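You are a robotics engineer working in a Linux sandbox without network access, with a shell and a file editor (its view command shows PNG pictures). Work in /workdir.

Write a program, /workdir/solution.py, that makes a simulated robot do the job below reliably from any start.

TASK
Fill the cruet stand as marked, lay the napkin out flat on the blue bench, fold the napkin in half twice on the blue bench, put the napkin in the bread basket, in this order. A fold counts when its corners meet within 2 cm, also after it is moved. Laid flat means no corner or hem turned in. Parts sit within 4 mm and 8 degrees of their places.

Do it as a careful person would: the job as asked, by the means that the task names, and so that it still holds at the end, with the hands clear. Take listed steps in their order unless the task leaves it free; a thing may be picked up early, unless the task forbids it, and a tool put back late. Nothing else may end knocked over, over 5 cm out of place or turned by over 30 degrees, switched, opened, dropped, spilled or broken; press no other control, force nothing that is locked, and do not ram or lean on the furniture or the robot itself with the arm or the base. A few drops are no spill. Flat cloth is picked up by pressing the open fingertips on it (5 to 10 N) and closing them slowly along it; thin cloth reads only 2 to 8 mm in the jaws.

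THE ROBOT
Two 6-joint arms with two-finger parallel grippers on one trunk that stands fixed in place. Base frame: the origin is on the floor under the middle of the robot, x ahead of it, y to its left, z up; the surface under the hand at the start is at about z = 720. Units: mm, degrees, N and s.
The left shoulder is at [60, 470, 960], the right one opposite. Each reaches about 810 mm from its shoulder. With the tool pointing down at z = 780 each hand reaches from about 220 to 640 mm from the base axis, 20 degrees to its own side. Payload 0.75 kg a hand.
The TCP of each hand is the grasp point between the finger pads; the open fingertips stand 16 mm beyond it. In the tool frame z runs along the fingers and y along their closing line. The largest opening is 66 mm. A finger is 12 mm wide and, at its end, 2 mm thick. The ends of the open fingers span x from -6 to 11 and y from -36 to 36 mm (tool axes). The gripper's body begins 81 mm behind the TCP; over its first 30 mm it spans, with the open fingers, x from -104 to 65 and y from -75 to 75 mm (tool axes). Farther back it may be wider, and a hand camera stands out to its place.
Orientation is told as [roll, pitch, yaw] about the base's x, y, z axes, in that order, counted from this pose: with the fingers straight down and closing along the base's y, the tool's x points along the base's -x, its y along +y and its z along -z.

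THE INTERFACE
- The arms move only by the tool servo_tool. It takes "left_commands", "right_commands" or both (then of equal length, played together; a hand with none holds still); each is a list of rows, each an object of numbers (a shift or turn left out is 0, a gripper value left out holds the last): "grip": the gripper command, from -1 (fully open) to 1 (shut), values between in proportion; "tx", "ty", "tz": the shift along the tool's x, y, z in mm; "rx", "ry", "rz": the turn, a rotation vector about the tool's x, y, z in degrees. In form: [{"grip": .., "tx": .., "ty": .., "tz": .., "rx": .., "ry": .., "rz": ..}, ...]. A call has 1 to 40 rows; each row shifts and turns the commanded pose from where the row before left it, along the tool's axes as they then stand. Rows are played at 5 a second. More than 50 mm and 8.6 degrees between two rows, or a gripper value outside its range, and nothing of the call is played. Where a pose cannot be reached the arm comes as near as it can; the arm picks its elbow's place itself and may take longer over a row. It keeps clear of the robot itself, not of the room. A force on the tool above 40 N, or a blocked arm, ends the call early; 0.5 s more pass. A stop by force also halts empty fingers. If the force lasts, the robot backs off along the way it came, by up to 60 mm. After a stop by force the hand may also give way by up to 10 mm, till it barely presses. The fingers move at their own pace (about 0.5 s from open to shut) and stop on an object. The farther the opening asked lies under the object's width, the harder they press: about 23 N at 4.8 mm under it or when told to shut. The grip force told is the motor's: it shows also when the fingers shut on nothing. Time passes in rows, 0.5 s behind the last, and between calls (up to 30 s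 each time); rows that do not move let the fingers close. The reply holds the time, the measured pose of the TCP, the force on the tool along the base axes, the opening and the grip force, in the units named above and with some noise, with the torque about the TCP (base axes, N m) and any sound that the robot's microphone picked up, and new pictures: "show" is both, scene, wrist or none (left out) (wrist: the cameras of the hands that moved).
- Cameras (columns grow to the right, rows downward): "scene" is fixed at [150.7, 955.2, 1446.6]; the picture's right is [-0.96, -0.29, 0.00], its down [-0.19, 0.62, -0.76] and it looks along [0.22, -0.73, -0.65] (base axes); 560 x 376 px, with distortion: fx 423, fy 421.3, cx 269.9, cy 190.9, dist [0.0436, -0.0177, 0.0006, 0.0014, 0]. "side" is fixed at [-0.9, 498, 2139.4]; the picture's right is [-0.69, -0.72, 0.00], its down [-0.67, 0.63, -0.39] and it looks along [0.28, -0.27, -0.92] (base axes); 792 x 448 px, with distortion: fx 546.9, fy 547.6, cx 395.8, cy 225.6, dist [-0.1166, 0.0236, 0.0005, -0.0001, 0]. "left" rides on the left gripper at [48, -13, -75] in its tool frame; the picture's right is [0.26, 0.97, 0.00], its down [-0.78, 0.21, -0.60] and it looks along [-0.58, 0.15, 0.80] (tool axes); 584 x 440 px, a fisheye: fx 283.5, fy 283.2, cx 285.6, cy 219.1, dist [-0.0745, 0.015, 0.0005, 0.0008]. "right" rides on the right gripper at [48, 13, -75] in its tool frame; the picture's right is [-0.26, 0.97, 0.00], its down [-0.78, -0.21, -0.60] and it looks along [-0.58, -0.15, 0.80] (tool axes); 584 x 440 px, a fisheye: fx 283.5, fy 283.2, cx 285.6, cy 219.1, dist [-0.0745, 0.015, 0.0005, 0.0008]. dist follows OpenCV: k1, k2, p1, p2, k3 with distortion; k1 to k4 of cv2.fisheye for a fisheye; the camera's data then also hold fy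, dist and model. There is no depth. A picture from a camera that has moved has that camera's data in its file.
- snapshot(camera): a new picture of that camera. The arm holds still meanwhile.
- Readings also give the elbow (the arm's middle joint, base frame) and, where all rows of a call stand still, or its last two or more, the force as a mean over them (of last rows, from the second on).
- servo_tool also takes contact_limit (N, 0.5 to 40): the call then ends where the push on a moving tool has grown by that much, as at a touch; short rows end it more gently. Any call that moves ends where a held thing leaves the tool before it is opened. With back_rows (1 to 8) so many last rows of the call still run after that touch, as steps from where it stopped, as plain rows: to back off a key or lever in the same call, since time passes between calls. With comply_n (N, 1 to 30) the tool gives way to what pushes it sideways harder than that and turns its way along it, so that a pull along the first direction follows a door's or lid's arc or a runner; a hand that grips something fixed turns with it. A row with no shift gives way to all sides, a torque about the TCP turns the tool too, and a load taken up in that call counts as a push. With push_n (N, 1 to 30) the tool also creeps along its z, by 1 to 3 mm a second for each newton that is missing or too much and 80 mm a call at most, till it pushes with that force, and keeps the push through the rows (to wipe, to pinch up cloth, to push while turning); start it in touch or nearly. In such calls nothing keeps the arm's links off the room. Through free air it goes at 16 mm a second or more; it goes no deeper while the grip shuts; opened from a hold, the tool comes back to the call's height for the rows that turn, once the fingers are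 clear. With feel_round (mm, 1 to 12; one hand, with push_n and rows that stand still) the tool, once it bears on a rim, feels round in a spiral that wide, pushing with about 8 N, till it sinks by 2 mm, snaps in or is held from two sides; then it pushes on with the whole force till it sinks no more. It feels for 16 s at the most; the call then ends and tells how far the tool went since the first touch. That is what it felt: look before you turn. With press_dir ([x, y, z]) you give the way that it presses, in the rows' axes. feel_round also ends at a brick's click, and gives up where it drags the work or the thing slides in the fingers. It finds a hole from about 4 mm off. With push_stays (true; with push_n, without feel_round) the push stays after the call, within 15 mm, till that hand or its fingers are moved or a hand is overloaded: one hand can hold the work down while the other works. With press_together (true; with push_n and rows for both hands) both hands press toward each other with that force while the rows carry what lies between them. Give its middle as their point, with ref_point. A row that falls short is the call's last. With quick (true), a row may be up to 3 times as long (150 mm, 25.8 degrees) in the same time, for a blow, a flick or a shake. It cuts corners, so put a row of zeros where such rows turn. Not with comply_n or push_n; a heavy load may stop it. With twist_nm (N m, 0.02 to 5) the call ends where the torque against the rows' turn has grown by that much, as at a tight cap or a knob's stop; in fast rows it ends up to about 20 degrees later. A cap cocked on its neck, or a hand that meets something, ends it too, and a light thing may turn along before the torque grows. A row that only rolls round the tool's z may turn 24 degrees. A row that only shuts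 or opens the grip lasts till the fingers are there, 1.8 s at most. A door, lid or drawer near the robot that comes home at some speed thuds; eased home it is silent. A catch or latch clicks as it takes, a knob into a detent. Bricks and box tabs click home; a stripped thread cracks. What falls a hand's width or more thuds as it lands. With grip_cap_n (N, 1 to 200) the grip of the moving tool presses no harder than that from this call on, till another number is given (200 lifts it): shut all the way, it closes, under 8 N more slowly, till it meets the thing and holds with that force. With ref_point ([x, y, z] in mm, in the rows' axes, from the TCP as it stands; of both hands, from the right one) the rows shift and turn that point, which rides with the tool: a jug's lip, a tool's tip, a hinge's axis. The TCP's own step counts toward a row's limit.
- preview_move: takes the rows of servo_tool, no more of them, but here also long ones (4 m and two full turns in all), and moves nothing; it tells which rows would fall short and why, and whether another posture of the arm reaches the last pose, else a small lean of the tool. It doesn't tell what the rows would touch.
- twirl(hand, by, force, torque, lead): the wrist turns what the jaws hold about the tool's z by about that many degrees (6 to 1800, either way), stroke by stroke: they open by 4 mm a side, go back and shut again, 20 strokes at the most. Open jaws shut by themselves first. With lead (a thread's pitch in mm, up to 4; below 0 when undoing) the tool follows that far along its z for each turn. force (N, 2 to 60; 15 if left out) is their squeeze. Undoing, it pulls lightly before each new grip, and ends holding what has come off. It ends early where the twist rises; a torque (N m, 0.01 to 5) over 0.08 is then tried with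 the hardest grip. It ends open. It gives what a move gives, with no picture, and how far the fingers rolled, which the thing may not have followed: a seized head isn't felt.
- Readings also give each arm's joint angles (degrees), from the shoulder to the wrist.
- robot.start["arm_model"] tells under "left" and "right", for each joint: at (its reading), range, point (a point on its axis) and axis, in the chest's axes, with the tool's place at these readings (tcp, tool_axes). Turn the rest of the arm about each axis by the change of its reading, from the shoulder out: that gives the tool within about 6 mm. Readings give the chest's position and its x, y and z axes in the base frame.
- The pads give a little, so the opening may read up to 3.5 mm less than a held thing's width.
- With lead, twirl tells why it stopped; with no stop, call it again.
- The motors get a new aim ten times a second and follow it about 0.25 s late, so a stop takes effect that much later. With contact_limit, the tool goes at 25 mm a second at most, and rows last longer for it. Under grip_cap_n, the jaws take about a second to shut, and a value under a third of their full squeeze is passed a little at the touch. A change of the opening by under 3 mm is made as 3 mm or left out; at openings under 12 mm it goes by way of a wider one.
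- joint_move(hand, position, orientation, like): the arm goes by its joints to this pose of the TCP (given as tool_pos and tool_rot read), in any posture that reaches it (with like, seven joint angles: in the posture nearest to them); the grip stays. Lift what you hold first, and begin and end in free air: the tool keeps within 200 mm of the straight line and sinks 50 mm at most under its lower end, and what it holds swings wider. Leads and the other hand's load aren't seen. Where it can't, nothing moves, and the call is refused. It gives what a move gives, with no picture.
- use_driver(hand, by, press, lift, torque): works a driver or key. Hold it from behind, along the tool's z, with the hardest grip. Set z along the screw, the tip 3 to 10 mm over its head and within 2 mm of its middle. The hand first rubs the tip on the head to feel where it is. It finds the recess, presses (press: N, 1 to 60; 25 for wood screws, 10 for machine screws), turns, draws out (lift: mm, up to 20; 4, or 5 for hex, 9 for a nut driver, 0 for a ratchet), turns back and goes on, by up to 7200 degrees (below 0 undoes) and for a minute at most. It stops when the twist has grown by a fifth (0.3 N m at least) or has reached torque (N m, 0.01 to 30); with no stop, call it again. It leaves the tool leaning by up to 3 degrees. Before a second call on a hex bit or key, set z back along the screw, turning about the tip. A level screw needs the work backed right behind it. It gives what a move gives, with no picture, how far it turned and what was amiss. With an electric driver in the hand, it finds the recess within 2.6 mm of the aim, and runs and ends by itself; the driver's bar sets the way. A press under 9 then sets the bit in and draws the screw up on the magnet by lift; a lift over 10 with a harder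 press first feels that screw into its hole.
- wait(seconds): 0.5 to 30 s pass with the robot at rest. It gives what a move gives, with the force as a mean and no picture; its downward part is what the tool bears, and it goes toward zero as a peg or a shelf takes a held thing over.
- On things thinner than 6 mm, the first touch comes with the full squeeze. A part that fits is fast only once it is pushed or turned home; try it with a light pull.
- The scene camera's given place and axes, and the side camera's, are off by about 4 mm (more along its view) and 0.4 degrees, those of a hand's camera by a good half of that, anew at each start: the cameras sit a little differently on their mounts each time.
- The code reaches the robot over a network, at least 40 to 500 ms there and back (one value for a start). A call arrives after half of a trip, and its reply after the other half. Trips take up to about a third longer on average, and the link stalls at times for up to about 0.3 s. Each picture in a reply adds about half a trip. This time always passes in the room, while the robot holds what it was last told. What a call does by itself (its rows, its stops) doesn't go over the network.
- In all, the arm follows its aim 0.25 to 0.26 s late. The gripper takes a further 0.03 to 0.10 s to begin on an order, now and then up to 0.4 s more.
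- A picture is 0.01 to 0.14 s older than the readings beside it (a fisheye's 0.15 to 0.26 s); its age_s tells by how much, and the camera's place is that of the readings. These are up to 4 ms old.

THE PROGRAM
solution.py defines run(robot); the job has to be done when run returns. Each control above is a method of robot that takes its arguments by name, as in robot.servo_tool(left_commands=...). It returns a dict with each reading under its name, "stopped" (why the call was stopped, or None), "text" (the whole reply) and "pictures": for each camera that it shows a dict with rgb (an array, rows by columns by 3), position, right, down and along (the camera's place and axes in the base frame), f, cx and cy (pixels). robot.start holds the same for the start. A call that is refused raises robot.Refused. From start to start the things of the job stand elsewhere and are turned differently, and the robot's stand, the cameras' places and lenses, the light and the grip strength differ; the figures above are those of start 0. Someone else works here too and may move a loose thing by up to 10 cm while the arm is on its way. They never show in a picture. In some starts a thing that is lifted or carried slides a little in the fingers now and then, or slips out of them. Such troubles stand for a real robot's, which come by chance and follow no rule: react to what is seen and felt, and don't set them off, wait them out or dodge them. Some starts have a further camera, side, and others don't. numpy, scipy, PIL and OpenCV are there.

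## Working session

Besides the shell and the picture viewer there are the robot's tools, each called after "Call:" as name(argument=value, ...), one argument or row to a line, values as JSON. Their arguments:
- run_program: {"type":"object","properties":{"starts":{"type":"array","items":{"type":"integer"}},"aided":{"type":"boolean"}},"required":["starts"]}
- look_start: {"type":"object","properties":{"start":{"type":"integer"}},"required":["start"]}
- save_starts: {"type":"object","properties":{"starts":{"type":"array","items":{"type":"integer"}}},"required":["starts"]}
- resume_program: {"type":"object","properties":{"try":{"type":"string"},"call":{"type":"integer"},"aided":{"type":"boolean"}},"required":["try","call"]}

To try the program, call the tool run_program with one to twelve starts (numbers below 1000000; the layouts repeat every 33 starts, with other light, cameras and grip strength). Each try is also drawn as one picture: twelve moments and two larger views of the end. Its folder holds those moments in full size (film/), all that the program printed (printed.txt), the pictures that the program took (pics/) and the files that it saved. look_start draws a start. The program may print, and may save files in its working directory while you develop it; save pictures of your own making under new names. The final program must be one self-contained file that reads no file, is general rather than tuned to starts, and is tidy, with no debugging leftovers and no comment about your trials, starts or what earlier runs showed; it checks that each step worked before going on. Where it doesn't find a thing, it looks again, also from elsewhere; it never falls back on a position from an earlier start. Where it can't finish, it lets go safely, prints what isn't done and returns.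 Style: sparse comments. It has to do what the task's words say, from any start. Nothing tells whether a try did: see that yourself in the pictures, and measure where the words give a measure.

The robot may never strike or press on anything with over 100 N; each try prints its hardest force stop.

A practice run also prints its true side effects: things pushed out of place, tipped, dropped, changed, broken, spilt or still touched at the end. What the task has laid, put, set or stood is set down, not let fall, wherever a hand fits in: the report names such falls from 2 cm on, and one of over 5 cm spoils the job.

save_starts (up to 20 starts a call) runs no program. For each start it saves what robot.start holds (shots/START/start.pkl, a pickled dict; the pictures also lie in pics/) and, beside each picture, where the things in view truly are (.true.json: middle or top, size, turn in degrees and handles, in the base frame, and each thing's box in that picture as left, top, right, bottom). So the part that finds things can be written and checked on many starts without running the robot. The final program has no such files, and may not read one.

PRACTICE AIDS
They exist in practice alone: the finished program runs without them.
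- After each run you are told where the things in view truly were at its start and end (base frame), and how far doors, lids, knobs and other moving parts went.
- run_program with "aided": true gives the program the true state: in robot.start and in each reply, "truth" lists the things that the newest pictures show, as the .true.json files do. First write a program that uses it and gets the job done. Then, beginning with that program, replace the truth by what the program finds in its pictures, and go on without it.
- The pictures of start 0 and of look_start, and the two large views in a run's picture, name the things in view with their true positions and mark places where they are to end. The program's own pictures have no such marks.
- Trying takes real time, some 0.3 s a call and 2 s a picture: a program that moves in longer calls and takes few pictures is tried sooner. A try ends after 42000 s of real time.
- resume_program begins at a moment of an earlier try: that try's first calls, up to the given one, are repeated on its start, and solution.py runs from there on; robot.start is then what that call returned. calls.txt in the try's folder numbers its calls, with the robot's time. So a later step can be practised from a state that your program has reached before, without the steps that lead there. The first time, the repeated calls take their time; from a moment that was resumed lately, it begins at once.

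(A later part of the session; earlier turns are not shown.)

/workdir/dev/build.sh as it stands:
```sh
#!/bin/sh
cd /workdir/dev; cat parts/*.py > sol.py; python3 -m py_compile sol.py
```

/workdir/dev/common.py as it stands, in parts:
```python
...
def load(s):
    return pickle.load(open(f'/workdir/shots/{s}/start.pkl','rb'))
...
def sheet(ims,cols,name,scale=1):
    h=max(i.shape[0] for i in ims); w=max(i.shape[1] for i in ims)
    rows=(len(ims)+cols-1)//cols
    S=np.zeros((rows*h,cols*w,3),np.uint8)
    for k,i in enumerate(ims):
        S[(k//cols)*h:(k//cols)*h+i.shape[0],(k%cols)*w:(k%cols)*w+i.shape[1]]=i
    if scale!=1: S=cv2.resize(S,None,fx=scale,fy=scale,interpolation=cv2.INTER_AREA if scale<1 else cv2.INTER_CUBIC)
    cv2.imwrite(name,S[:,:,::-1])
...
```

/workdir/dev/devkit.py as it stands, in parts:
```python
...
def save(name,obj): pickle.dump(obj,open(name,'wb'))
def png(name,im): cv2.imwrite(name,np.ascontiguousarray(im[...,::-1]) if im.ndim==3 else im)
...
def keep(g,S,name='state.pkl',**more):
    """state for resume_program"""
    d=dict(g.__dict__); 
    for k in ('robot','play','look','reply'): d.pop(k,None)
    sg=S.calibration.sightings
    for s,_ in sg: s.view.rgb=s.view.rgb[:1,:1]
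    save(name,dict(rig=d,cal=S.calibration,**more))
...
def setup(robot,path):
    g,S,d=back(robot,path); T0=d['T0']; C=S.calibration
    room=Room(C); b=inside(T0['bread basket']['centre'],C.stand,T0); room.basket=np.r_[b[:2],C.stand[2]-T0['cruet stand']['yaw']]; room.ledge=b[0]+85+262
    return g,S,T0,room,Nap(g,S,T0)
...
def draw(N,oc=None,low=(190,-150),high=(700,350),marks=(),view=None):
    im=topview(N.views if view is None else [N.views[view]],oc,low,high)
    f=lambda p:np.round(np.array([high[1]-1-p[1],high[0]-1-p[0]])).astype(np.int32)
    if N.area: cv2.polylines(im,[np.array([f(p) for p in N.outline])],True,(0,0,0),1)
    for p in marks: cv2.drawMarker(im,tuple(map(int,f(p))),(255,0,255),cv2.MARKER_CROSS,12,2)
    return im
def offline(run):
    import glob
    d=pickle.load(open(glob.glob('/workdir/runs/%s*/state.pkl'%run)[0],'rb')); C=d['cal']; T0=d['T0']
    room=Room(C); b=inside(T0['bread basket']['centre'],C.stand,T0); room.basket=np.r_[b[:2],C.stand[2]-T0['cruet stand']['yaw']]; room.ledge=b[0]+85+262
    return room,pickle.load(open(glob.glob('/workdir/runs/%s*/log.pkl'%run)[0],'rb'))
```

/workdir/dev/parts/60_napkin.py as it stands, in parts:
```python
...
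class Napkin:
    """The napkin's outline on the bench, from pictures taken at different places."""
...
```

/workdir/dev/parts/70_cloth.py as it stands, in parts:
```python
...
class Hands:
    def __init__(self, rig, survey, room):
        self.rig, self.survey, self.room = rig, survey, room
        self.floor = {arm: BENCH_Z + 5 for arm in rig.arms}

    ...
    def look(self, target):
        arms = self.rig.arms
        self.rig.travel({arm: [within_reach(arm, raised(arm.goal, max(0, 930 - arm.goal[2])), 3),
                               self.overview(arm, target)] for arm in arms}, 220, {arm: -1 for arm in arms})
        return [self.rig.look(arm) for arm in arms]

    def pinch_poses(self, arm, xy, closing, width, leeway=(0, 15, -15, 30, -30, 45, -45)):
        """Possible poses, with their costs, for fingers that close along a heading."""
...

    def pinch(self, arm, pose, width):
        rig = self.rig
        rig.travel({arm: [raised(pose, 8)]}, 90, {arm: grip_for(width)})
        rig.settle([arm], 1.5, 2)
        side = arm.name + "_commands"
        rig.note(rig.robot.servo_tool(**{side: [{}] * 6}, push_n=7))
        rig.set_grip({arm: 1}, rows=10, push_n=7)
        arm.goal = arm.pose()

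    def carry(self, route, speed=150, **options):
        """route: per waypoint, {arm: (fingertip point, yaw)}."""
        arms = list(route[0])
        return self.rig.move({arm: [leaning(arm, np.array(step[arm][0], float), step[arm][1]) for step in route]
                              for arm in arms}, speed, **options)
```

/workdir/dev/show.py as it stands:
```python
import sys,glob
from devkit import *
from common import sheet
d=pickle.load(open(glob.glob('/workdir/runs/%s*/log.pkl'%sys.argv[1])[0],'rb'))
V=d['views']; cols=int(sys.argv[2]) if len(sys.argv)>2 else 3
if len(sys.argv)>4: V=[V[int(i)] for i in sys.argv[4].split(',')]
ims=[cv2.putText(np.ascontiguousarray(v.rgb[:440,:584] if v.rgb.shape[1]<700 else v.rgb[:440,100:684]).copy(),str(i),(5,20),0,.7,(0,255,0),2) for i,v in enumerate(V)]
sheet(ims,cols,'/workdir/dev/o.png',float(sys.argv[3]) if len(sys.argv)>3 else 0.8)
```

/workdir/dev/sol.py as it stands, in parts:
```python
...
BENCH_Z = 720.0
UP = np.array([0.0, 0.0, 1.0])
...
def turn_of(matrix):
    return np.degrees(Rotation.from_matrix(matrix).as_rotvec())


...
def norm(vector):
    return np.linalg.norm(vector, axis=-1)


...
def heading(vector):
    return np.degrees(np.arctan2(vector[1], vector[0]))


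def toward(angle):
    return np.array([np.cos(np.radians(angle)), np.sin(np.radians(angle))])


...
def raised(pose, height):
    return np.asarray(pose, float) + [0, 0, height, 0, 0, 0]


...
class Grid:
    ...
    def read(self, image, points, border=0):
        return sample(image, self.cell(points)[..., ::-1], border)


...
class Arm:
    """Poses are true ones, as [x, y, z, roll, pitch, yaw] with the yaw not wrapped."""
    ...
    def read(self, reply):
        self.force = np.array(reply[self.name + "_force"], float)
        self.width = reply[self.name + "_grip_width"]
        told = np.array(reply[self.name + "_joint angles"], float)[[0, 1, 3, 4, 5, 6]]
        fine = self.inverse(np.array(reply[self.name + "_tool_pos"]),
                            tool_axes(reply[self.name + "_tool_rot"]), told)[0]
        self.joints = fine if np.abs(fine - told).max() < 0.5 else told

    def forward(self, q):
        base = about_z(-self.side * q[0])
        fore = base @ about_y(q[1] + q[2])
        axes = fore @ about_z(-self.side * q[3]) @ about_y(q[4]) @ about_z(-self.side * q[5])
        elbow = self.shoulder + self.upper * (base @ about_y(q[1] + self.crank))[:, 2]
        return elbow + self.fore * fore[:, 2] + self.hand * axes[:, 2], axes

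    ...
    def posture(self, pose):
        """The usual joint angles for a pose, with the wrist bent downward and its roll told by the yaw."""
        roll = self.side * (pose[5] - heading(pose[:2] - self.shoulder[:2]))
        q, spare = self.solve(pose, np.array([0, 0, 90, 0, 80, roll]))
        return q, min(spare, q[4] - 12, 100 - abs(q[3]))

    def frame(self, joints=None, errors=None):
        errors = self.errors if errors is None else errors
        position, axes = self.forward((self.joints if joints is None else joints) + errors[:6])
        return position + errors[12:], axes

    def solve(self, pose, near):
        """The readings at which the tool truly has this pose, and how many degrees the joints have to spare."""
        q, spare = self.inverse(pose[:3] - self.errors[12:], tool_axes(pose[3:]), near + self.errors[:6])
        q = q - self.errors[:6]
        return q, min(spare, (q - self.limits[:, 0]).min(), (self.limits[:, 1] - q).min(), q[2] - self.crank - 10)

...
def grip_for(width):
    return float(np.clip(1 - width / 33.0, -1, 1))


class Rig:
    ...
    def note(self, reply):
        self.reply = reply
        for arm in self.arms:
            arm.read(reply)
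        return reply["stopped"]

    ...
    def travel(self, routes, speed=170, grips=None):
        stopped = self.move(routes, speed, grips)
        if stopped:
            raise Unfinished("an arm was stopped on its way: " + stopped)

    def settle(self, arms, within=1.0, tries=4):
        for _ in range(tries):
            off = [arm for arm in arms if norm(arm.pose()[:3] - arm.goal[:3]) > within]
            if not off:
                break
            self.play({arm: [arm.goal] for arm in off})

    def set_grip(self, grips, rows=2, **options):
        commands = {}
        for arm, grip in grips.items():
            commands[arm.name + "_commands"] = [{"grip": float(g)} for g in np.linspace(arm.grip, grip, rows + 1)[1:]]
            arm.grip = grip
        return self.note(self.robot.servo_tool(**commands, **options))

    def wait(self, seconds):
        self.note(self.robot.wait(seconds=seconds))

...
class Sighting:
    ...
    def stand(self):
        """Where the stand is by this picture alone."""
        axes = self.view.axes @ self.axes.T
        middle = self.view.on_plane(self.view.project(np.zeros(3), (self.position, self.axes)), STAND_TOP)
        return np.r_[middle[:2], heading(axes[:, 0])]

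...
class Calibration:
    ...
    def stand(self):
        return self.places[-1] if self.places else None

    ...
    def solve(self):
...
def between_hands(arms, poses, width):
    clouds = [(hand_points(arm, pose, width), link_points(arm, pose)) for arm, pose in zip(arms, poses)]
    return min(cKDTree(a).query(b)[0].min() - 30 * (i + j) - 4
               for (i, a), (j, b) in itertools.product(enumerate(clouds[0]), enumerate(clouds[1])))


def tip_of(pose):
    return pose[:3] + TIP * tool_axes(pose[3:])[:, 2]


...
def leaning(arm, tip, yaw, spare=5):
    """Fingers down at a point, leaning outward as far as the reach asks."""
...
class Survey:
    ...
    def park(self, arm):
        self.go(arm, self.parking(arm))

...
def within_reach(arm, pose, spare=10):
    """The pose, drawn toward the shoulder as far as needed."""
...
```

Call:
resume_program(
  try="009_start0",
  call=36,
  aided=true,
)

```text
start 0: the program ran to its end; ended at 91 s after 19 calls; force stops 0; side effects: cs napkin is still touched; picture: runs/015_start0/film.png
truly, at the start (base frame, mm): cruet stand middle [320.0, 361.0, 798.0], turned -67.0 degrees; oil flask middle [430.0, 620.0, 783.0], turned -153.0 degrees; vinegar flask middle [584.0, 507.0, 783.0], turned 114.0 degrees; salt shaker middle [603.0, 321.0, 752.0], turned -137.0 degrees; pepper shaker middle [499.0, 333.0, 752.0], turned 139.0 degrees; toothpick pot middle [489.0, 464.0, 753.0], turned 77.0 degrees; napkin middle [479.0, 103.0, 743.0], its own corners [[418.0, 142.0, 724.0], [473.0, 30.0, 730.0], [584.0, 75.0, 725.0], [467.0, 248.0, 722.0]], 25% lying open; blue bench top [440.0, 110.0, 720.0], turned -90.0 degrees; bread basket top [355.0, -210.0, 726.0], turned -90.0 degrees; bread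 basket middle [355.0, -210.0, 735.0], turned -90.0 degrees
truly, at the end (base frame, mm): cruet stand middle [320.0, 361.0, 798.0], turned -67.0 degrees; oil flask middle [430.0, 620.0, 783.0], turned -153.0 degrees; vinegar flask middle [584.0, 507.0, 783.0], turned 114.0 degrees; salt shaker middle [603.0, 321.0, 752.0], turned -137.0 degrees; pepper shaker middle [499.0, 333.0, 752.0], turned 139.0 degrees; toothpick pot middle [489.0, 464.0, 753.0], turned 77.0 degrees; napkin middle [341.0, 44.0, 1035.0], its own corners [[339.0, 27.0, 869.0], [268.0, -31.0, 986.0], [358.0, 66.0, 988.0], [337.0, 209.0, 1066.0]], 13% lying open; blue bench top [440.0, 110.0, 720.0], turned -90.0 degrees; bread basket top [355.0, -210.0, 726.0], turned -90.0 degrees; bread basket middle [355.0, -210.0, 735.0], turned -90.0 degrees
left [485.7 225.8 727.3] 2.1 [-0.6  0.   8.1]
right [489.8  53.  732.2] 3.2 [-1.5 -1.6 10.9]
pinched [[412, 138, 721], [500, 36, 721], [591, 85, 722], [485, 240, 720]] 0.23 774.0 
OFF left 88.6 [ 340.  180. 1096.    0.    0.  -90.] [12.6 15.6  6.7  0.5  0.3  4.8] 23
None
up [[340, 33, 864], [265, -30, 980], [353, 61, 980], [340, 209, 1066]] 0.12 1113.0 
0 204 [ 3.  13.3 -0.8] [ -6.4 -16.1  -7.2] 2.1 2.5
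stopped in row 1 (left hand): the force on the tool changed by as much as was asked (hand on the other arm); the commanded pose now lies on the row's line, as far along as the tool got 201 [ 0.9 -1.3  2. ] [-1.9 -3.1 -1.6] 2.1 2.5
stopped in row 2 (right hand): the force on the tool changed by as much as was asked; the commanded pose now lies on the row's line, as far along as the tool got 203 [-0.3  0.8 -1.7] [-0.5 -1.3 -0.9] 2.1 2.5
stretched [[336, 26, 869], [265, -29, 986], [354, 65, 988], [340, 209, 1066]] 0.13 1120.0
```

```bash
cd /workdir; tail -1 runs/015_start0/calls.txt; cd dev; python3 show.py 015 3 0.8
```

```text
55 91.0 s snapshot
```

View /workdir/dev/o.png

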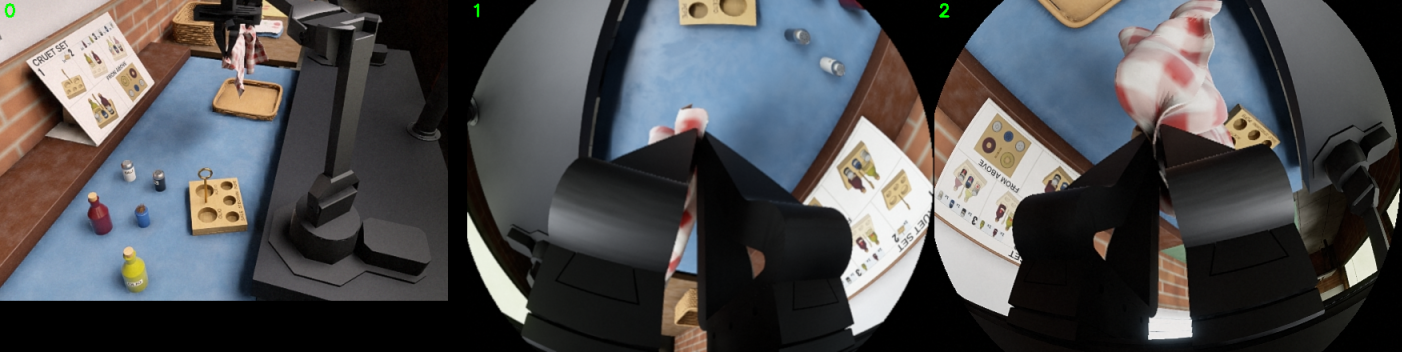

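```bash
cd /workdir
cat > solution.py <<'E'
import sys; sys.path.insert(0,'/workdir/dev')
from devkit import *
def run(robot):
    g,S,T0,room,nap=setup(robot,'010_start0'); L,R=g.arms; H=Hands(g,S,room); V=[]
    S.park(R)
    H.carry([{L:([260,90,1160],-45)}]); g.wait(1); nap('hang')
    H.carry([{L:([420,95,1075],-45)},{L:([600,100,880],-45)},{L:([640,100,740],-45)}],120); nap('laid')
    g.set_grip({L:grip_for(40)}); g.travel({L:[raised(L.goal,60)]})
    V=H.look(np.array([420,90.])); oc=nap('free'); png('top.png',draw(Napkin(V,room),oc,view=0))
    save('log.pkl',dict(views=V,oc=oc)); keep(g,S,T0=T0)
E
cat > dev/last.sh <<'E'
#!/bin/sh
cd /workdir; r=$(ls runs | tail -1); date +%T; echo $r; tail -1 runs/$r/calls.txt
cd dev; python3 - "$r" "${1:-3}" "${2:-1}" <<'P'
import sys,glob,cv2
from common import sheet
f=sorted(glob.glob('/workdir/runs/%s/top*.png'%sys.argv[1]))
sheet([cv2.imread(x)[...,::-1] for x in f],min(len(f),int(sys.argv[2])),'o.png',float(sys.argv[3]))
P
E
chmod +x dev/last.sh
```

```text
(no output)
```

Call:
resume_program(
  try="010_start0",
  call=69,
  aided=true,
)

```text
start 0: the program ran to its end; ended at 103 s after 13 calls; force stops 0; side effects: none; picture: runs/016_start0/film.png
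truly, at the start (base frame, mm): cruet stand middle [320.0, 361.0, 798.0], turned -67.0 degrees; oil flask middle [430.0, 620.0, 783.0], turned -153.0 degrees; vinegar flask middle [584.0, 507.0, 783.0], turned 114.0 degrees; salt shaker middle [603.0, 321.0, 752.0], turned -137.0 degrees; pepper shaker middle [499.0, 333.0, 752.0], turned 139.0 degrees; toothpick pot middle [489.0, 464.0, 753.0], turned 77.0 degrees; napkin middle [479.0, 103.0, 743.0], its own corners [[418.0, 142.0, 724.0], [473.0, 30.0, 730.0], [584.0, 75.0, 725.0], [467.0, 248.0, 722.0]], 25% lying open; blue bench top [440.0, 110.0, 720.0], turned -90.0 degrees; bread basket top [355.0, -210.0, 726.0], turned -90.0 degrees; bread basket middle [355.0, -210.0, 735.0], turned -90.0 degrees
truly, at the end (base frame, mm): cruet stand middle [320.0, 361.0, 798.0], turned -67.0 degrees; oil flask middle [430.0, 620.0, 783.0], turned -153.0 degrees; vinegar flask middle [584.0, 507.0, 783.0], turned 114.0 degrees; salt shaker middle [603.0, 321.0, 752.0], turned -137.0 degrees; pepper shaker middle [499.0, 333.0, 752.0], turned 139.0 degrees; toothpick pot middle [489.0, 464.0, 753.0], turned 77.0 degrees; napkin middle [567.0, 78.0, 731.0], its own corners [[463.0, 97.0, 722.0], [457.0, 68.0, 721.0], [548.0, 135.0, 723.0], [610.0, 100.0, 735.0]], 32% lying open; blue bench top [440.0, 110.0, 720.0], turned -90.0 degrees; bread basket top [355.0, -210.0, 726.0], turned -90.0 degrees; bread basket middle [355.0, -210.0, 735.0], turned -90.0 degrees
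hang [[241, 112, 889], [327, 56, 776], [299, 140, 901], [236, 108, 1160]] 0.13 1173.0 
laid [[463, 94, 722], [456, 65, 721], [549, 129, 723], [617, 108, 732]] 0.32 766.0 
free [[463, 94, 722], [456, 65, 721], [549, 130, 723], [610, 94, 735]] 0.32 768.0
```

```bash
/workdir/dev/last.sh 1 1.3
```

```text
15:34:15
016_start0
82 103.0 s snapshot
```

View /workdir/dev/o.png

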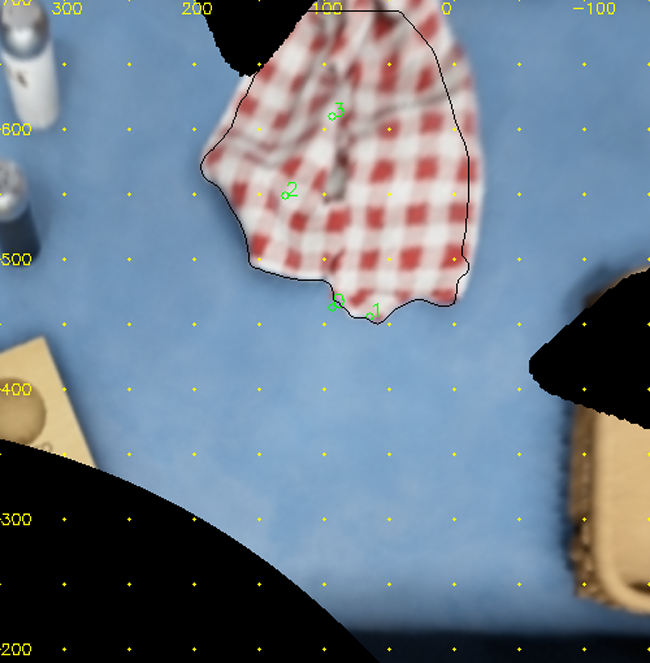

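```bash
cd /workdir && cat >> dev/parts/70_cloth.py <<'E'

    def pair_poses(self, points, closings, width):
        arms = self.rig.arms
        options = [self.pinch_poses(arm, xy, closing, width)[:8] for arm, xy, closing in zip(arms, points, closings)]
        spin = 90 - heading(points[0] - points[1])
        span = norm(points[0] - points[1]) - 15
        middle = self.middle
        for (_, a), (_, b) in sorted(itertools.product(*options), key=lambda pair: pair[0][0] + pair[1][0]):
            later = [[leaning(arm, np.array([x, middle + arm.side * span / 2, z]), pose[5] + spin)
                      for arm, pose in zip(arms, (a, b))] for x, z in ((240, 1080), (550, BENCH_Z + 15))]
            if all(between_hands(arms, poses, width) > 10 and all(map(in_reach, arms, poses, (3, 3)))
                   for poses in [(a, b)] + later):
                return a, b
        return None

    def cycle(self, points, closings, width=40, most=280):
        rig, arms = self.rig, self.rig.arms
        poses = dict(zip(arms, self.pair_poses(np.array(points, float), closings, width)))
        rig.travel({arm: [within_reach(arm, raised(pose, 180), 4), raised(pose, 60)] for arm, pose in poses.items()}, 220)
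        for arm, pose in poses.items():
            self.pinch(arm, pose, width)
            print(arm.name, pose, tip_of(arm.pose()), arm.width)
        tips = [tip_of(arm.pose()) for arm in arms]
        spin, span = 90 - heading(tips[0] - tips[1]), norm(tips[0] - tips[1]) - 10

        def both(x, z, span):
            return {arm: ([x, self.middle + arm.side * span / 2, BENCH_Z + z], poses[arm][5] + spin) for arm in arms}

        print(self.carry([{arm: (tip + [0, 0, 80], poses[arm][5]) for arm, tip in zip(arms, tips)},
                          both(380, 250, span), both(300, 370, span)]))
        print(self.carry([both(300, 370, most)], 25, contact_limit=4))
        span = norm(tip_of(arms[0].pose()) - tip_of(arms[1].pose()))
        print("span", span, [arm.force for arm in arms], [arm.width for arm in arms])
        self.shots = [rig.look("scene"), rig.look("side")]
        span -= 6
        print(self.carry([both(230, 340, span)]))
        rig.wait(0.7)
        print(self.carry([both(560, 15, span)], 120))
        rig.set_grip({arm: grip_for(35) for arm in arms})
        rig.travel({arm: [within_reach(arm, raised(arm.goal, 70), 3)] for arm in arms})
E
dev/build.sh; cat > solution.py <<'E'
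import sys; sys.path.insert(0,'/workdir/dev')
from devkit import *
def run(robot):
    g,S,T0,room,nap=setup(robot,'016_start0'); L,R=g.arms; H=Hands(g,S,room); H.middle=85
    H.cycle([(570,178),(485,5)],[0,0])
    V=H.look(np.array([420,90.])); oc=nap('free'); png('top.png',draw(Napkin(V,room),oc,view=0)); png('top1.png',H.shots[0].rgb); png('top2.png',H.shots[1].rgb[:,150:650])
    save('log.pkl',dict(views=V,oc=oc)); keep(g,S,T0=T0)
E
```

```text
(no output)
```

Call:
resume_program(
  try="016_start0",
  call=82,
  aided=true,
)

```text
start 0: the program ran to its end; ended at 151 s after 25 calls; force stops 0; side effects: none; picture: runs/017_start0/film.png
truly, at the start (base frame, mm): cruet stand middle [320.0, 361.0, 798.0], turned -67.0 degrees; oil flask middle [430.0, 620.0, 783.0], turned -153.0 degrees; vinegar flask middle [584.0, 507.0, 783.0], turned 114.0 degrees; salt shaker middle [603.0, 321.0, 752.0], turned -137.0 degrees; pepper shaker middle [499.0, 333.0, 752.0], turned 139.0 degrees; toothpick pot middle [489.0, 464.0, 753.0], turned 77.0 degrees; napkin middle [479.0, 103.0, 743.0], its own corners [[418.0, 142.0, 724.0], [473.0, 30.0, 730.0], [584.0, 75.0, 725.0], [467.0, 248.0, 722.0]], 25% lying open; blue bench top [440.0, 110.0, 720.0], turned -90.0 degrees; bread basket top [355.0, -210.0, 726.0], turned -90.0 degrees; bread basket middle [355.0, -210.0, 735.0], turned -90.0 degrees
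truly, at the end (base frame, mm): cruet stand middle [320.0, 361.0, 798.0], turned -67.0 degrees; oil flask middle [430.0, 620.0, 783.0], turned -153.0 degrees; vinegar flask middle [584.0, 507.0, 783.0], turned 114.0 degrees; salt shaker middle [603.0, 321.0, 752.0], turned -137.0 degrees; pepper shaker middle [499.0, 333.0, 752.0], turned 139.0 degrees; toothpick pot middle [489.0, 464.0, 753.0], turned 77.0 degrees; napkin middle [387.0, 127.0, 730.0], its own corners [[302.0, 233.0, 721.0], [276.0, 58.0, 730.0], [494.0, 149.0, 724.0], [328.0, 191.0, 729.0]], 31% lying open; blue bench top [440.0, 110.0, 720.0], turned -90.0 degrees; bread basket top [355.0, -210.0, 726.0], turned -90.0 degrees; bread basket middle [355.0, -210.0, 735.0], turned -90.0 degrees
left [570.  180.2 740.8   0.   -8.  -90. ] [576.6 168.1 726.9] 2.3
right [485.   -1.5 739.6  -0.  -24.   90. ] [491.4  22.  729.9] 8.7
stopped in row 10 (right hand): the held thing left the tool; the commanded pose is now the measured one
stopped in row 3 (left hand): the force on the tool changed by as much as was asked; the commanded pose now lies on the row's line, as far along as the tool got
span 159.739821064379 [array([-4.2,  2.5, -0.1]), array([ -6.4, -10.2,  -4. ])] [2.3, 0.0]
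OFF left 139.2 [ 230.   161.9 1076.     0.     0.   -59.7] [11.9  4.4 -9.3  0.1  1.2  0.9] 30
None
OFF left 145.1 [559.3 162.3 751.    1.4  -2.6 -59.8] [ -6.8 -14.3   2.6  -0.5  -0.6  -0.5] 6
None
OFF right 147.4 [553.2   1.6 817.9 -35.2  -7.9 122.8] [ -6.8  -5.7 -17.5   2.6   0.5  -0.7] 14
free [[305, 233, 721], [275, 59, 730], [495, 145, 724], [330, 191, 729]] 0.31 749.0
```

```bash
/workdir/dev/last.sh 3 0.9
```

```text
15:39:27
017_start0
107 151.0 s snapshot
```

View /workdir/dev/o.png

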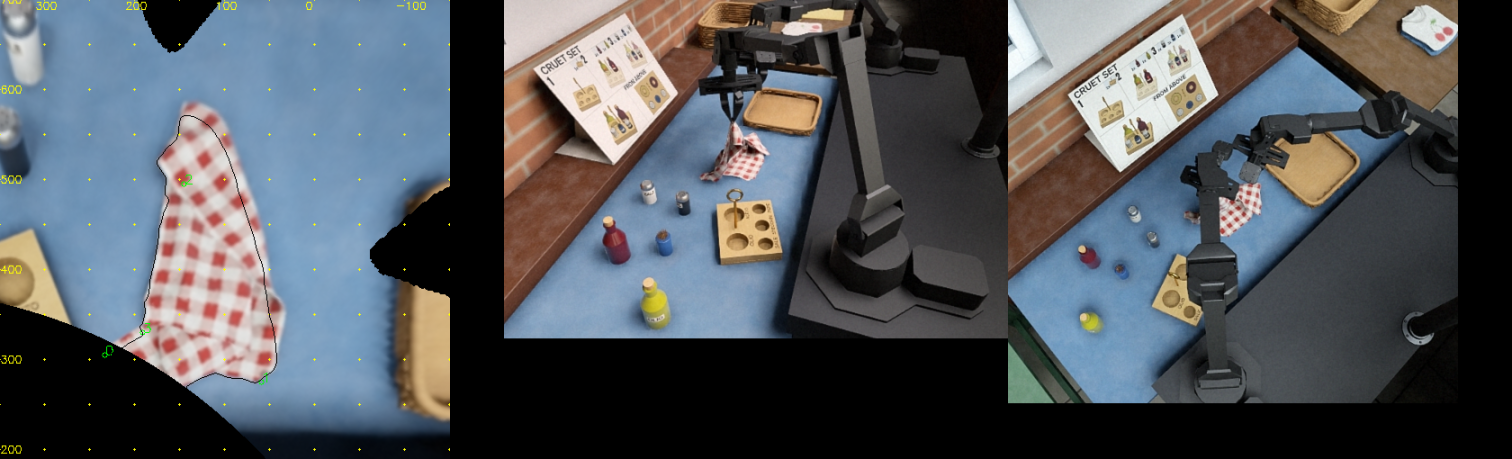

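```bash
cd /workdir
python3 - <<'E'
p='dev/parts/70_cloth.py'; s=open(p).read()
a=s.index('    def pinch(self'); b=s.index('    def carry')
s=s[:a]+'''    def press(self, arm, direction, force, grips):
        """Lets the hand creep in a direction till it meets the force, while the grip takes these values."""
        way = arm.forward(arm.joints)[1].T @ arm.forward(arm.joints)[1] @ arm.frame()[1].T @ direction
        stopped = self.rig.note(self.rig.robot.servo_tool(
            **{arm.name + "_commands": [{"grip": float(grip)} for grip in grips]},
            push_n=force, press_dir=[float(v) for v in way]))
        arm.goal, arm.grip = arm.pose(), float(grips[-1])
        return stopped

    def pinch(self, arm, pose, width):
        rig = self.rig
        rig.travel({arm: [raised(pose, 8)]}, 90, {arm: grip_for(width)})
        rig.settle([arm], 1.5, 2)
        self.press(arm, -UP, 6, [arm.grip] * 5)
        print("down", tip_of(arm.pose()) - tip_of(pose), arm.force)
        self.log.append(rig.look(arm))
        self.press(arm, -UP, 6, np.linspace(arm.grip, 1, 9))
        self.log.append(rig.look(arm))

'''+s[b:]
s=s.replace("self.floor = {","self.log = []\n        self.floor = {")
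s=s.replace('''        print(self.carry([both(300, 370, most)], 25, contact_limit=4))
''','''        for k in range(6):
            arm = arms[k % 2]
            st = self.press(arm, arm.side * np.array([0, 1.0, 0]), 3, [1] * 6)
            print(st, tip_of(arms[0].pose()), tip_of(arms[1].pose()), [arm.force for arm in arms])
            if st or norm(tip_of(arms[0].pose()) - tip_of(arms[1].pose())) > 300:
                break
''')
open(p,'w').write(s)
E
dev/build.sh; cat > solution.py <<'E'
import sys; sys.path.insert(0,'/workdir/dev')
from devkit import *
def run(robot):
    g,S,T0,room,nap=setup(robot,'017_start0'); L,R=g.arms; H=Hands(g,S,room); H.middle=85
    H.cycle([(308,220),(285,62)],[0,0],36)
    V=H.look(np.array([400,90.])); oc=nap('free'); png('top.png',draw(Napkin(V,room),oc,view=1)); png('top1.png',H.shots[0].rgb); png('top2.png',H.shots[1].rgb[:,150:650])
    for k,v in enumerate(H.log): png('top3%d.png'%k,v.rgb)
    save('log.pkl',dict(views=V,oc=oc)); keep(g,S,T0=T0)
E
```

```text
(no output)
```

Call:
resume_program(
  try="017_start0",
  call=107,
  aided=true,
)

```text
start 0: the program ran to its end; ended at 208 s after 34 calls; force stops 0; side effects: none; picture: runs/018_start0/film.png
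truly, at the start (base frame, mm): cruet stand middle [320.0, 361.0, 798.0], turned -67.0 degrees; oil flask middle [430.0, 620.0, 783.0], turned -153.0 degrees; vinegar flask middle [584.0, 507.0, 783.0], turned 114.0 degrees; salt shaker middle [603.0, 321.0, 752.0], turned -137.0 degrees; pepper shaker middle [499.0, 333.0, 752.0], turned 139.0 degrees; toothpick pot middle [489.0, 464.0, 753.0], turned 77.0 degrees; napkin middle [479.0, 103.0, 743.0], its own corners [[418.0, 142.0, 724.0], [473.0, 30.0, 730.0], [584.0, 75.0, 725.0], [467.0, 248.0, 722.0]], 25% lying open; blue bench top [440.0, 110.0, 720.0], turned -90.0 degrees; bread basket top [355.0, -210.0, 726.0], turned -90.0 degrees; bread basket middle [355.0, -210.0, 735.0], turned -90.0 degrees
truly, at the end (base frame, mm): cruet stand middle [320.0, 361.0, 798.0], turned -67.0 degrees; oil flask middle [430.0, 620.0, 783.0], turned -153.0 degrees; vinegar flask middle [584.0, 507.0, 783.0], turned 114.0 degrees; salt shaker middle [603.0, 321.0, 752.0], turned -137.0 degrees; pepper shaker middle [499.0, 333.0, 752.0], turned 139.0 degrees; toothpick pot middle [489.0, 464.0, 753.0], turned 77.0 degrees; napkin middle [378.0, 135.0, 730.0], its own corners [[573.0, 185.0, 725.0], [297.0, 188.0, 747.0], [394.0, 98.0, 721.0], [254.0, 130.0, 740.0]], 24% lying open; blue bench top [440.0, 110.0, 720.0], turned -90.0 degrees; bread basket top [355.0, -210.0, 726.0], turned -90.0 degrees; bread basket middle [355.0, -210.0, 735.0], turned -90.0 degrees
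down [ 1.7 -3.2  3.7] [-4.2  3.1  5.4]
left [308. 220. 741.   0.   0.  90.] [312.2 212.9 729.1] 1.9
down [ 1.8  4.2 10.5] [-3.2 -6.1  1.6]
right [285.  62. 741.   0.   0. -90.] [292.7  74.7 726.5] 0.0
OFF left 182.1 [ 300.   149.7 1106.     0.     0.    98.2] [  3.1   0.5 -14.1   0.8  -1.6  -0.2] 21
OFF right 182.1 [ 298.2   16.6 1105.5    8.6   12.3  -80.9] [  4.9   3.9 -33.2  -2.   -2.8  -0.3] 14
None
None [ 301.6  155.8 1081.7] [ 304.3   23.6 1057.9] [array([ 5.7, -6.3,  2.9]), array([ 0.8,  0.3, -2. ])]
None [ 301.5  156.1 1081.6] [ 301.4   17.8 1062.1] [array([ 4.4, -5.5,  2.7]), array([ 4.9, 11.1,  4.8])]
None [ 301.8  164.5 1081.7] [ 301.5   17.5 1062.2] [array([ 5.1, -6.5,  3.9]), array([4.7, 9.6, 3.3])]
None [ 301.8  164.8 1081.7] [ 301.6    9.9 1061.3] [array([ 4.1, -6.4,  2.6]), array([ 4.6, 12.2,  4.6])]
None [ 301.3  172.7 1082. ] [ 301.7    9.6 1061.4] [array([ 4.9, -5.8,  3. ]), array([5. , 9.9, 4.8])]
None [ 301.2  173.  1081.9] [ 301.6    1.9 1061. ] [array([ 4.4, -6.2,  2.9]), array([ 4.9, 10.1,  3.5])]
span 172.40458688148382 [array([ 4.4, -6.2,  2.9]), array([ 4.9, 10.1,  3.5])] [1.7, 0.0]
None
None
free [[575, 179, 725], [299, 189, 747], [394, 96, 721], [255, 132, 740]] 0.24 758.0
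```

```bash
/workdir/dev/last.sh 4 0.7
```

```text
16:03:32
018_start0
141 208.1 s snapshot
```

View /workdir/dev/o.png

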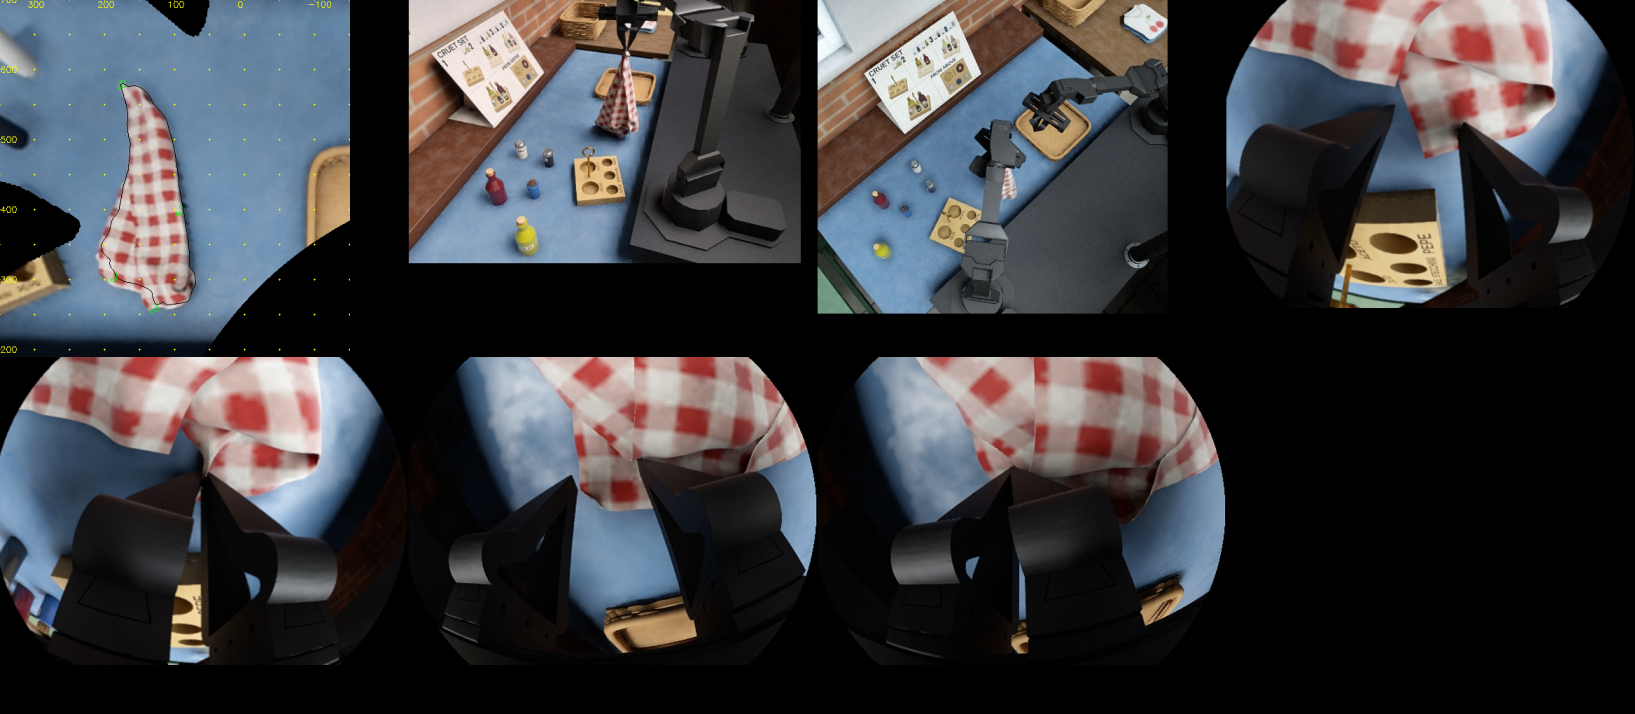

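```bash
cd /workdir
cat > solution.py <<'E'
import sys; sys.path.insert(0,'/workdir/dev')
from devkit import *
def run(robot):
    g=Rig(robot); rng=np.random.default_rng(1); D=[]
    cmd={a:a.forward(a.joints) for a in g.arms}; qc={a:a.joints.copy() for a in g.arms}
    def go(targets):
        rows={}
        n=int(max(np.abs(t-qc[a]).max() for a,t in targets.items())/3.5)+1
        for a,t in targets.items():
            R=[]
            for q in np.linspace(qc[a],t,n+1)[1:]:
                p,ax=a.forward(q); p0,a0=cmd[a]
                R.append(dict(zip(("tx","ty","tz","rx","ry","rz"),map(float,[*(a0.T@(p-p0)),*turn_of(a0.T@ax)])))); cmd[a]=(p,ax)
            rows[a.name+'_commands']=R; qc[a]=t
        st=g.note(robot.servo_tool(**rows))
        for a in g.arms: D.append((a.name,qc[a].copy(),a.joints.copy(),a.force.copy(),np.array(g.reply[a.name+'_wrist_torque']),n,st))
    go({a:a.solve(np.array([380,a.side*400,1000,0,0,0.]),a.joints)[0] for a in g.arms})
    for k in range(9):
        T={}
        for a in g.arms:
            r=rng.uniform(280,620); az=rng.uniform(-25,25)+a.side*-10
            p=leaning(a,np.r_[a.shoulder[:2]+r*toward(az),rng.uniform(900,1050)],az+rng.uniform(-40,40),15)
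            if p[0]>560: p=leaning(a,np.r_[560,p[1],1000],p[5],15)
            T[a]=a.posture(p)[0]
        go(T)
        for amp in (0.3,0.6,1.5,3,0.3,0.3):
            go({a:qc[a]+rng.uniform(-1,1,6)*amp for a in g.arms})
    save('log.pkl',D)
E
```

```text
(no output)
```

Call:
run_program(
  starts=[3,12,7],
)

```text
start 3: the program ran to its end; ended at 100 s after 64 calls; force stops 0; side effects: none; picture: runs/019_start3/film.png
truly, at the start (base frame, mm): cruet stand middle [340.0, 410.0, 798.0], turned -90.0 degrees; oil flask middle [554.0, 319.0, 783.0], turned 97.0 degrees; vinegar flask middle [636.0, 497.0, 783.0], turned 106.0 degrees; salt shaker middle [333.0, 539.0, 752.0], turned 123.0 degrees; pepper shaker middle [520.0, 398.0, 752.0], turned -166.0 degrees; toothpick pot middle [446.0, 280.0, 753.0], turned 131.0 degrees; napkin middle [428.0, 91.0, 740.0], its own corners [[367.0, 78.0, 724.0], [413.0, -14.0, 723.0], [553.0, 151.0, 721.0], [368.0, 203.0, 721.0]], 24% lying open; blue bench top [490.0, 110.0, 720.0], turned -90.0 degrees; bread basket top [405.0, -210.0, 726.0], turned -90.0 degrees; bread basket middle [405.0, -210.0, 735.0], turned -90.0 degrees
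truly, at the end (base frame, mm): cruet stand middle [340.0, 410.0, 798.0], turned -90.0 degrees; oil flask middle [554.0, 319.0, 783.0], turned 97.0 degrees; vinegar flask middle [636.0, 497.0, 783.0], turned 106.0 degrees; salt shaker middle [333.0, 539.0, 752.0], turned 123.0 degrees; pepper shaker middle [520.0, 398.0, 752.0], turned -166.0 degrees; toothpick pot middle [446.0, 280.0, 753.0], turned 131.0 degrees; napkin middle [428.0, 91.0, 740.0], its own corners [[367.0, 78.0, 724.0], [413.0, -14.0, 723.0], [553.0, 151.0, 721.0], [368.0, 203.0, 721.0]], 24% lying open; blue bench top [490.0, 110.0, 720.0], turned -90.0 degrees; bread basket top [405.0, -210.0, 726.0], turned -90.0 degrees; bread basket middle [405.0, -210.0, 735.0], turned -90.0 degrees

start 12: the program ran to its end; ended at 94 s after 64 calls; force stops 0; side effects: none; picture: runs/019_start12/film.png
truly, at the start (base frame, mm): cruet stand middle [308.0, 309.0, 798.0], turned -75.0 degrees; oil flask middle [249.0, 477.0, 783.0], turned 97.0 degrees; vinegar flask middle [602.0, 421.0, 783.0], turned -34.0 degrees; salt shaker middle [604.0, 222.0, 752.0], turned -107.0 degrees; pepper shaker middle [479.0, 263.0, 752.0], turned 72.0 degrees; toothpick pot middle [319.0, 517.0, 753.0], turned -2.0 degrees; napkin middle [434.0, 63.0, 739.0], its own corners [[379.0, 53.0, 721.0], [442.0, -37.0, 723.0], [475.0, 126.0, 740.0], [381.0, 186.0, 721.0]], 25% lying open; blue bench top [440.0, 60.0, 720.0], turned -90.0 degrees; bread basket top [355.0, -260.0, 726.0], turned -90.0 degrees; bread basket middle [355.0, -260.0, 735.0], turned -90.0 degrees
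truly, at the end (base frame, mm): cruet stand middle [308.0, 309.0, 798.0], turned -75.0 degrees; oil flask middle [249.0, 477.0, 783.0], turned 97.0 degrees; vinegar flask middle [602.0, 421.0, 783.0], turned -34.0 degrees; salt shaker middle [604.0, 222.0, 752.0], turned -107.0 degrees; pepper shaker middle [479.0, 263.0, 752.0], turned 72.0 degrees; toothpick pot middle [319.0, 517.0, 753.0], turned -2.0 degrees; napkin middle [434.0, 63.0, 739.0], its own corners [[379.0, 53.0, 721.0], [442.0, -37.0, 723.0], [475.0, 126.0, 740.0], [381.0, 186.0, 721.0]], 25% lying open; blue bench top [440.0, 60.0, 720.0], turned -90.0 degrees; bread basket top [355.0, -260.0, 726.0], turned -90.0 degrees; bread basket middle [355.0, -260.0, 735.0], turned -90.0 degrees

start 7: the program ran to its end; ended at 90 s after 64 calls; force stops 0; side effects: none; picture: runs/019_start7/film.png
truly, at the start (base frame, mm): cruet stand middle [279.0, 280.0, 798.0], turned -78.0 degrees; oil flask middle [461.0, 335.0, 783.0], turned 7.0 degrees; vinegar flask middle [563.0, 305.0, 783.0], turned -68.0 degrees; salt shaker middle [650.0, 92.0, 752.0], turned -96.0 degrees; pepper shaker middle [431.0, 243.0, 752.0], turned 104.0 degrees; toothpick pot middle [571.0, 111.0, 753.0], turned -142.0 degrees; napkin middle [363.0, -3.0, 740.0], its own corners [[295.0, -1.0, 721.0], [373.0, -113.0, 723.0], [374.0, 73.0, 747.0], [333.0, 113.0, 725.0]], 23% lying open; blue bench top [440.0, -40.0, 720.0], turned -90.0 degrees; bread basket top [355.0, -360.0, 726.0], turned -90.0 degrees; bread basket middle [355.0, -360.0, 735.0], turned -90.0 degrees
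truly, at the end (base frame, mm): cruet stand middle [279.0, 280.0, 798.0], turned -78.0 degrees; oil flask middle [461.0, 335.0, 783.0], turned 7.0 degrees; vinegar flask middle [563.0, 305.0, 783.0], turned -68.0 degrees; salt shaker middle [650.0, 92.0, 752.0], turned -96.0 degrees; pepper shaker middle [431.0, 243.0, 752.0], turned 104.0 degrees; toothpick pot middle [571.0, 111.0, 753.0], turned -142.0 degrees; napkin middle [363.0, -3.0, 740.0], its own corners [[295.0, -1.0, 721.0], [373.0, -113.0, 723.0], [374.0, 73.0, 747.0], [333.0, 113.0, 725.0]], 23% lying open; blue bench top [440.0, -40.0, 720.0], turned -90.0 degrees; bread basket top [355.0, -360.0, 726.0], turned -90.0 degrees; bread basket middle [355.0, -360.0, 735.0], turned -90.0 degrees
```

```bash
cd /workdir/dev && cat > c5.py <<'E'
from devkit import *
from common import load
import PIL.Image, PIL.ImageDraw
def jac(A,q):
    p,R=A.forward(q); J=np.zeros((6,6))
    for j in range(6):
        p1,R1=A.forward(q+0.01*np.eye(6)[j]); J[:3,j]=(p1-p)/1000/np.radians(.01); J[3:,j]=np.radians(turn_of(R1@R.T))/np.radians(.01)
    return J
np.set_printoptions(precision=2)
data={}
for s in (3,12,7):
    D=pickle.load(open(f'../runs/019_start{s}/log.pkl','rb'))
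    for nm in ('left','right'):
        A=Arm(load(s),nm); E=[d for d in D if d[0]==nm]
        qc=np.array([e[1] for e in E]); q=np.array([e[2] for e in E]); tau=np.array([jac(A,e[2]).T@np.r_[e[3],e[4]] for e in E])
        data[s,nm]=(qc,q,tau,np.array([e[5] for e in E]))
        sn=np.sin(np.radians(np.c_[q[:,1]+A.crank,q[:,1]+q[:,2],q[:,1]+q[:,2]+q[:,4]]))
        out=[]
        for j in range(6):
            X=np.c_[tau[:,j],np.ones(len(q))]
            if j==1: X=np.c_[X,sn]
            if j==2: X=np.c_[X,sn[:,1:]]
            if j==4: X=np.c_[X,sn[:,2:]]
            y=q[:,j]-qc[:,j]; c=np.linalg.lstsq(X,y,rcond=None)[0]
            out.append('%s sd%.2f/%.2f tmax%.2f'%(c,np.std(y-X@c),np.std(y),np.percentile(abs(tau[:,j]),85)))
        print(s,nm,[e[6] for e in E if e[6]][:1]); print('   '+'\n   '.join(out))
save('fric.pkl',data)
E
python3 c5.py
```

```text
3 left []
   [0.29 0.02] sd0.22/0.23 tmax0.37
   [ 0.36 -0.96 -1.03  1.72 -1.72] sd0.78/0.86 tmax1.04
   [ 0.18 -3.48  3.61 -2.37] sd0.38/0.48 tmax1.91
   [0.04 0.  ] sd0.30/0.30 tmax0.16
   [-0.02  0.07  3.67] sd0.32/0.34 tmax1.33
   [0.62 0.15] sd0.21/0.21 tmax0.03
3 right []
   [ 0.17 -0.59] sd0.28/0.28 tmax0.33
   [ 0.31  3.75 -1.37 -3.   -3.54] sd0.65/0.70 tmax1.01
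   [ 0.21 -4.1   4.48  2.14] sd0.27/0.49 tmax2.03
   [0.37 1.46] sd0.21/0.22 tmax0.14
   [-0.04  0.03  0.25] sd0.27/0.27 tmax1.22
   [ 2.68 -0.87] sd0.35/0.36 tmax0.03
12 left []
   [ 0.29 -0.1 ] sd0.16/0.18 tmax0.32
   [ 0.21 -2.51 -0.18  3.42 -2.67] sd0.81/0.83 tmax0.92
   [ 0.08  1.65 -1.95  3.62] sd0.47/0.50 tmax1.89
   [-0.1   0.38] sd0.25/0.25 tmax0.16
   [0.08 0.21 2.21] sd0.34/0.36 tmax1.58
   [ 5.4  -0.12] sd0.27/0.30 tmax0.03
12 right []
   [ 0.43 -0.63] sd0.23/0.25 tmax0.30
   [ 0.14  3.17 -0.94 -2.66 -1.92] sd0.69/0.71 tmax0.86
   [ 0.17 -3.49  3.92  3.81] sd0.30/0.49 tmax2.00
   [0.69 1.31] sd0.22/0.23 tmax0.15
   [-0.02 -0.14 -1.59] sd0.31/0.32 tmax1.27
   [ 4.5  -0.83] sd0.31/0.33 tmax0.03
7 left []
   [ 0.17 -0.17] sd0.17/0.18 tmax0.33
   [ 0.05 -3.6  -0.85  4.44 -1.51] sd0.81/0.83 tmax1.09
   [ 0.26 -1.    1.2  -1.41] sd0.38/0.53 tmax1.97
   [0.16 0.54] sd0.28/0.28 tmax0.16
   [-0.05 -0.04  3.31] sd0.31/0.33 tmax1.51
   [ 3.47 -0.11] sd0.23/0.25 tmax0.03
7 right []
   [ 0.06 -0.37] sd0.21/0.21 tmax0.34
   [ 0.23  4.23 -0.75 -3.86 -1.93] sd0.64/0.67 tmax0.91
   [ 0.17 -3.91  4.34  2.61] sd0.22/0.42 tmax1.81
   [0.51 1.03] sd0.23/0.23 tmax0.18
   [-0.   -0.01  0.33] sd0.21/0.21 tmax1.14
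   [ 3.44 -0.49] sd0.29/0.30 tmax0.04
```

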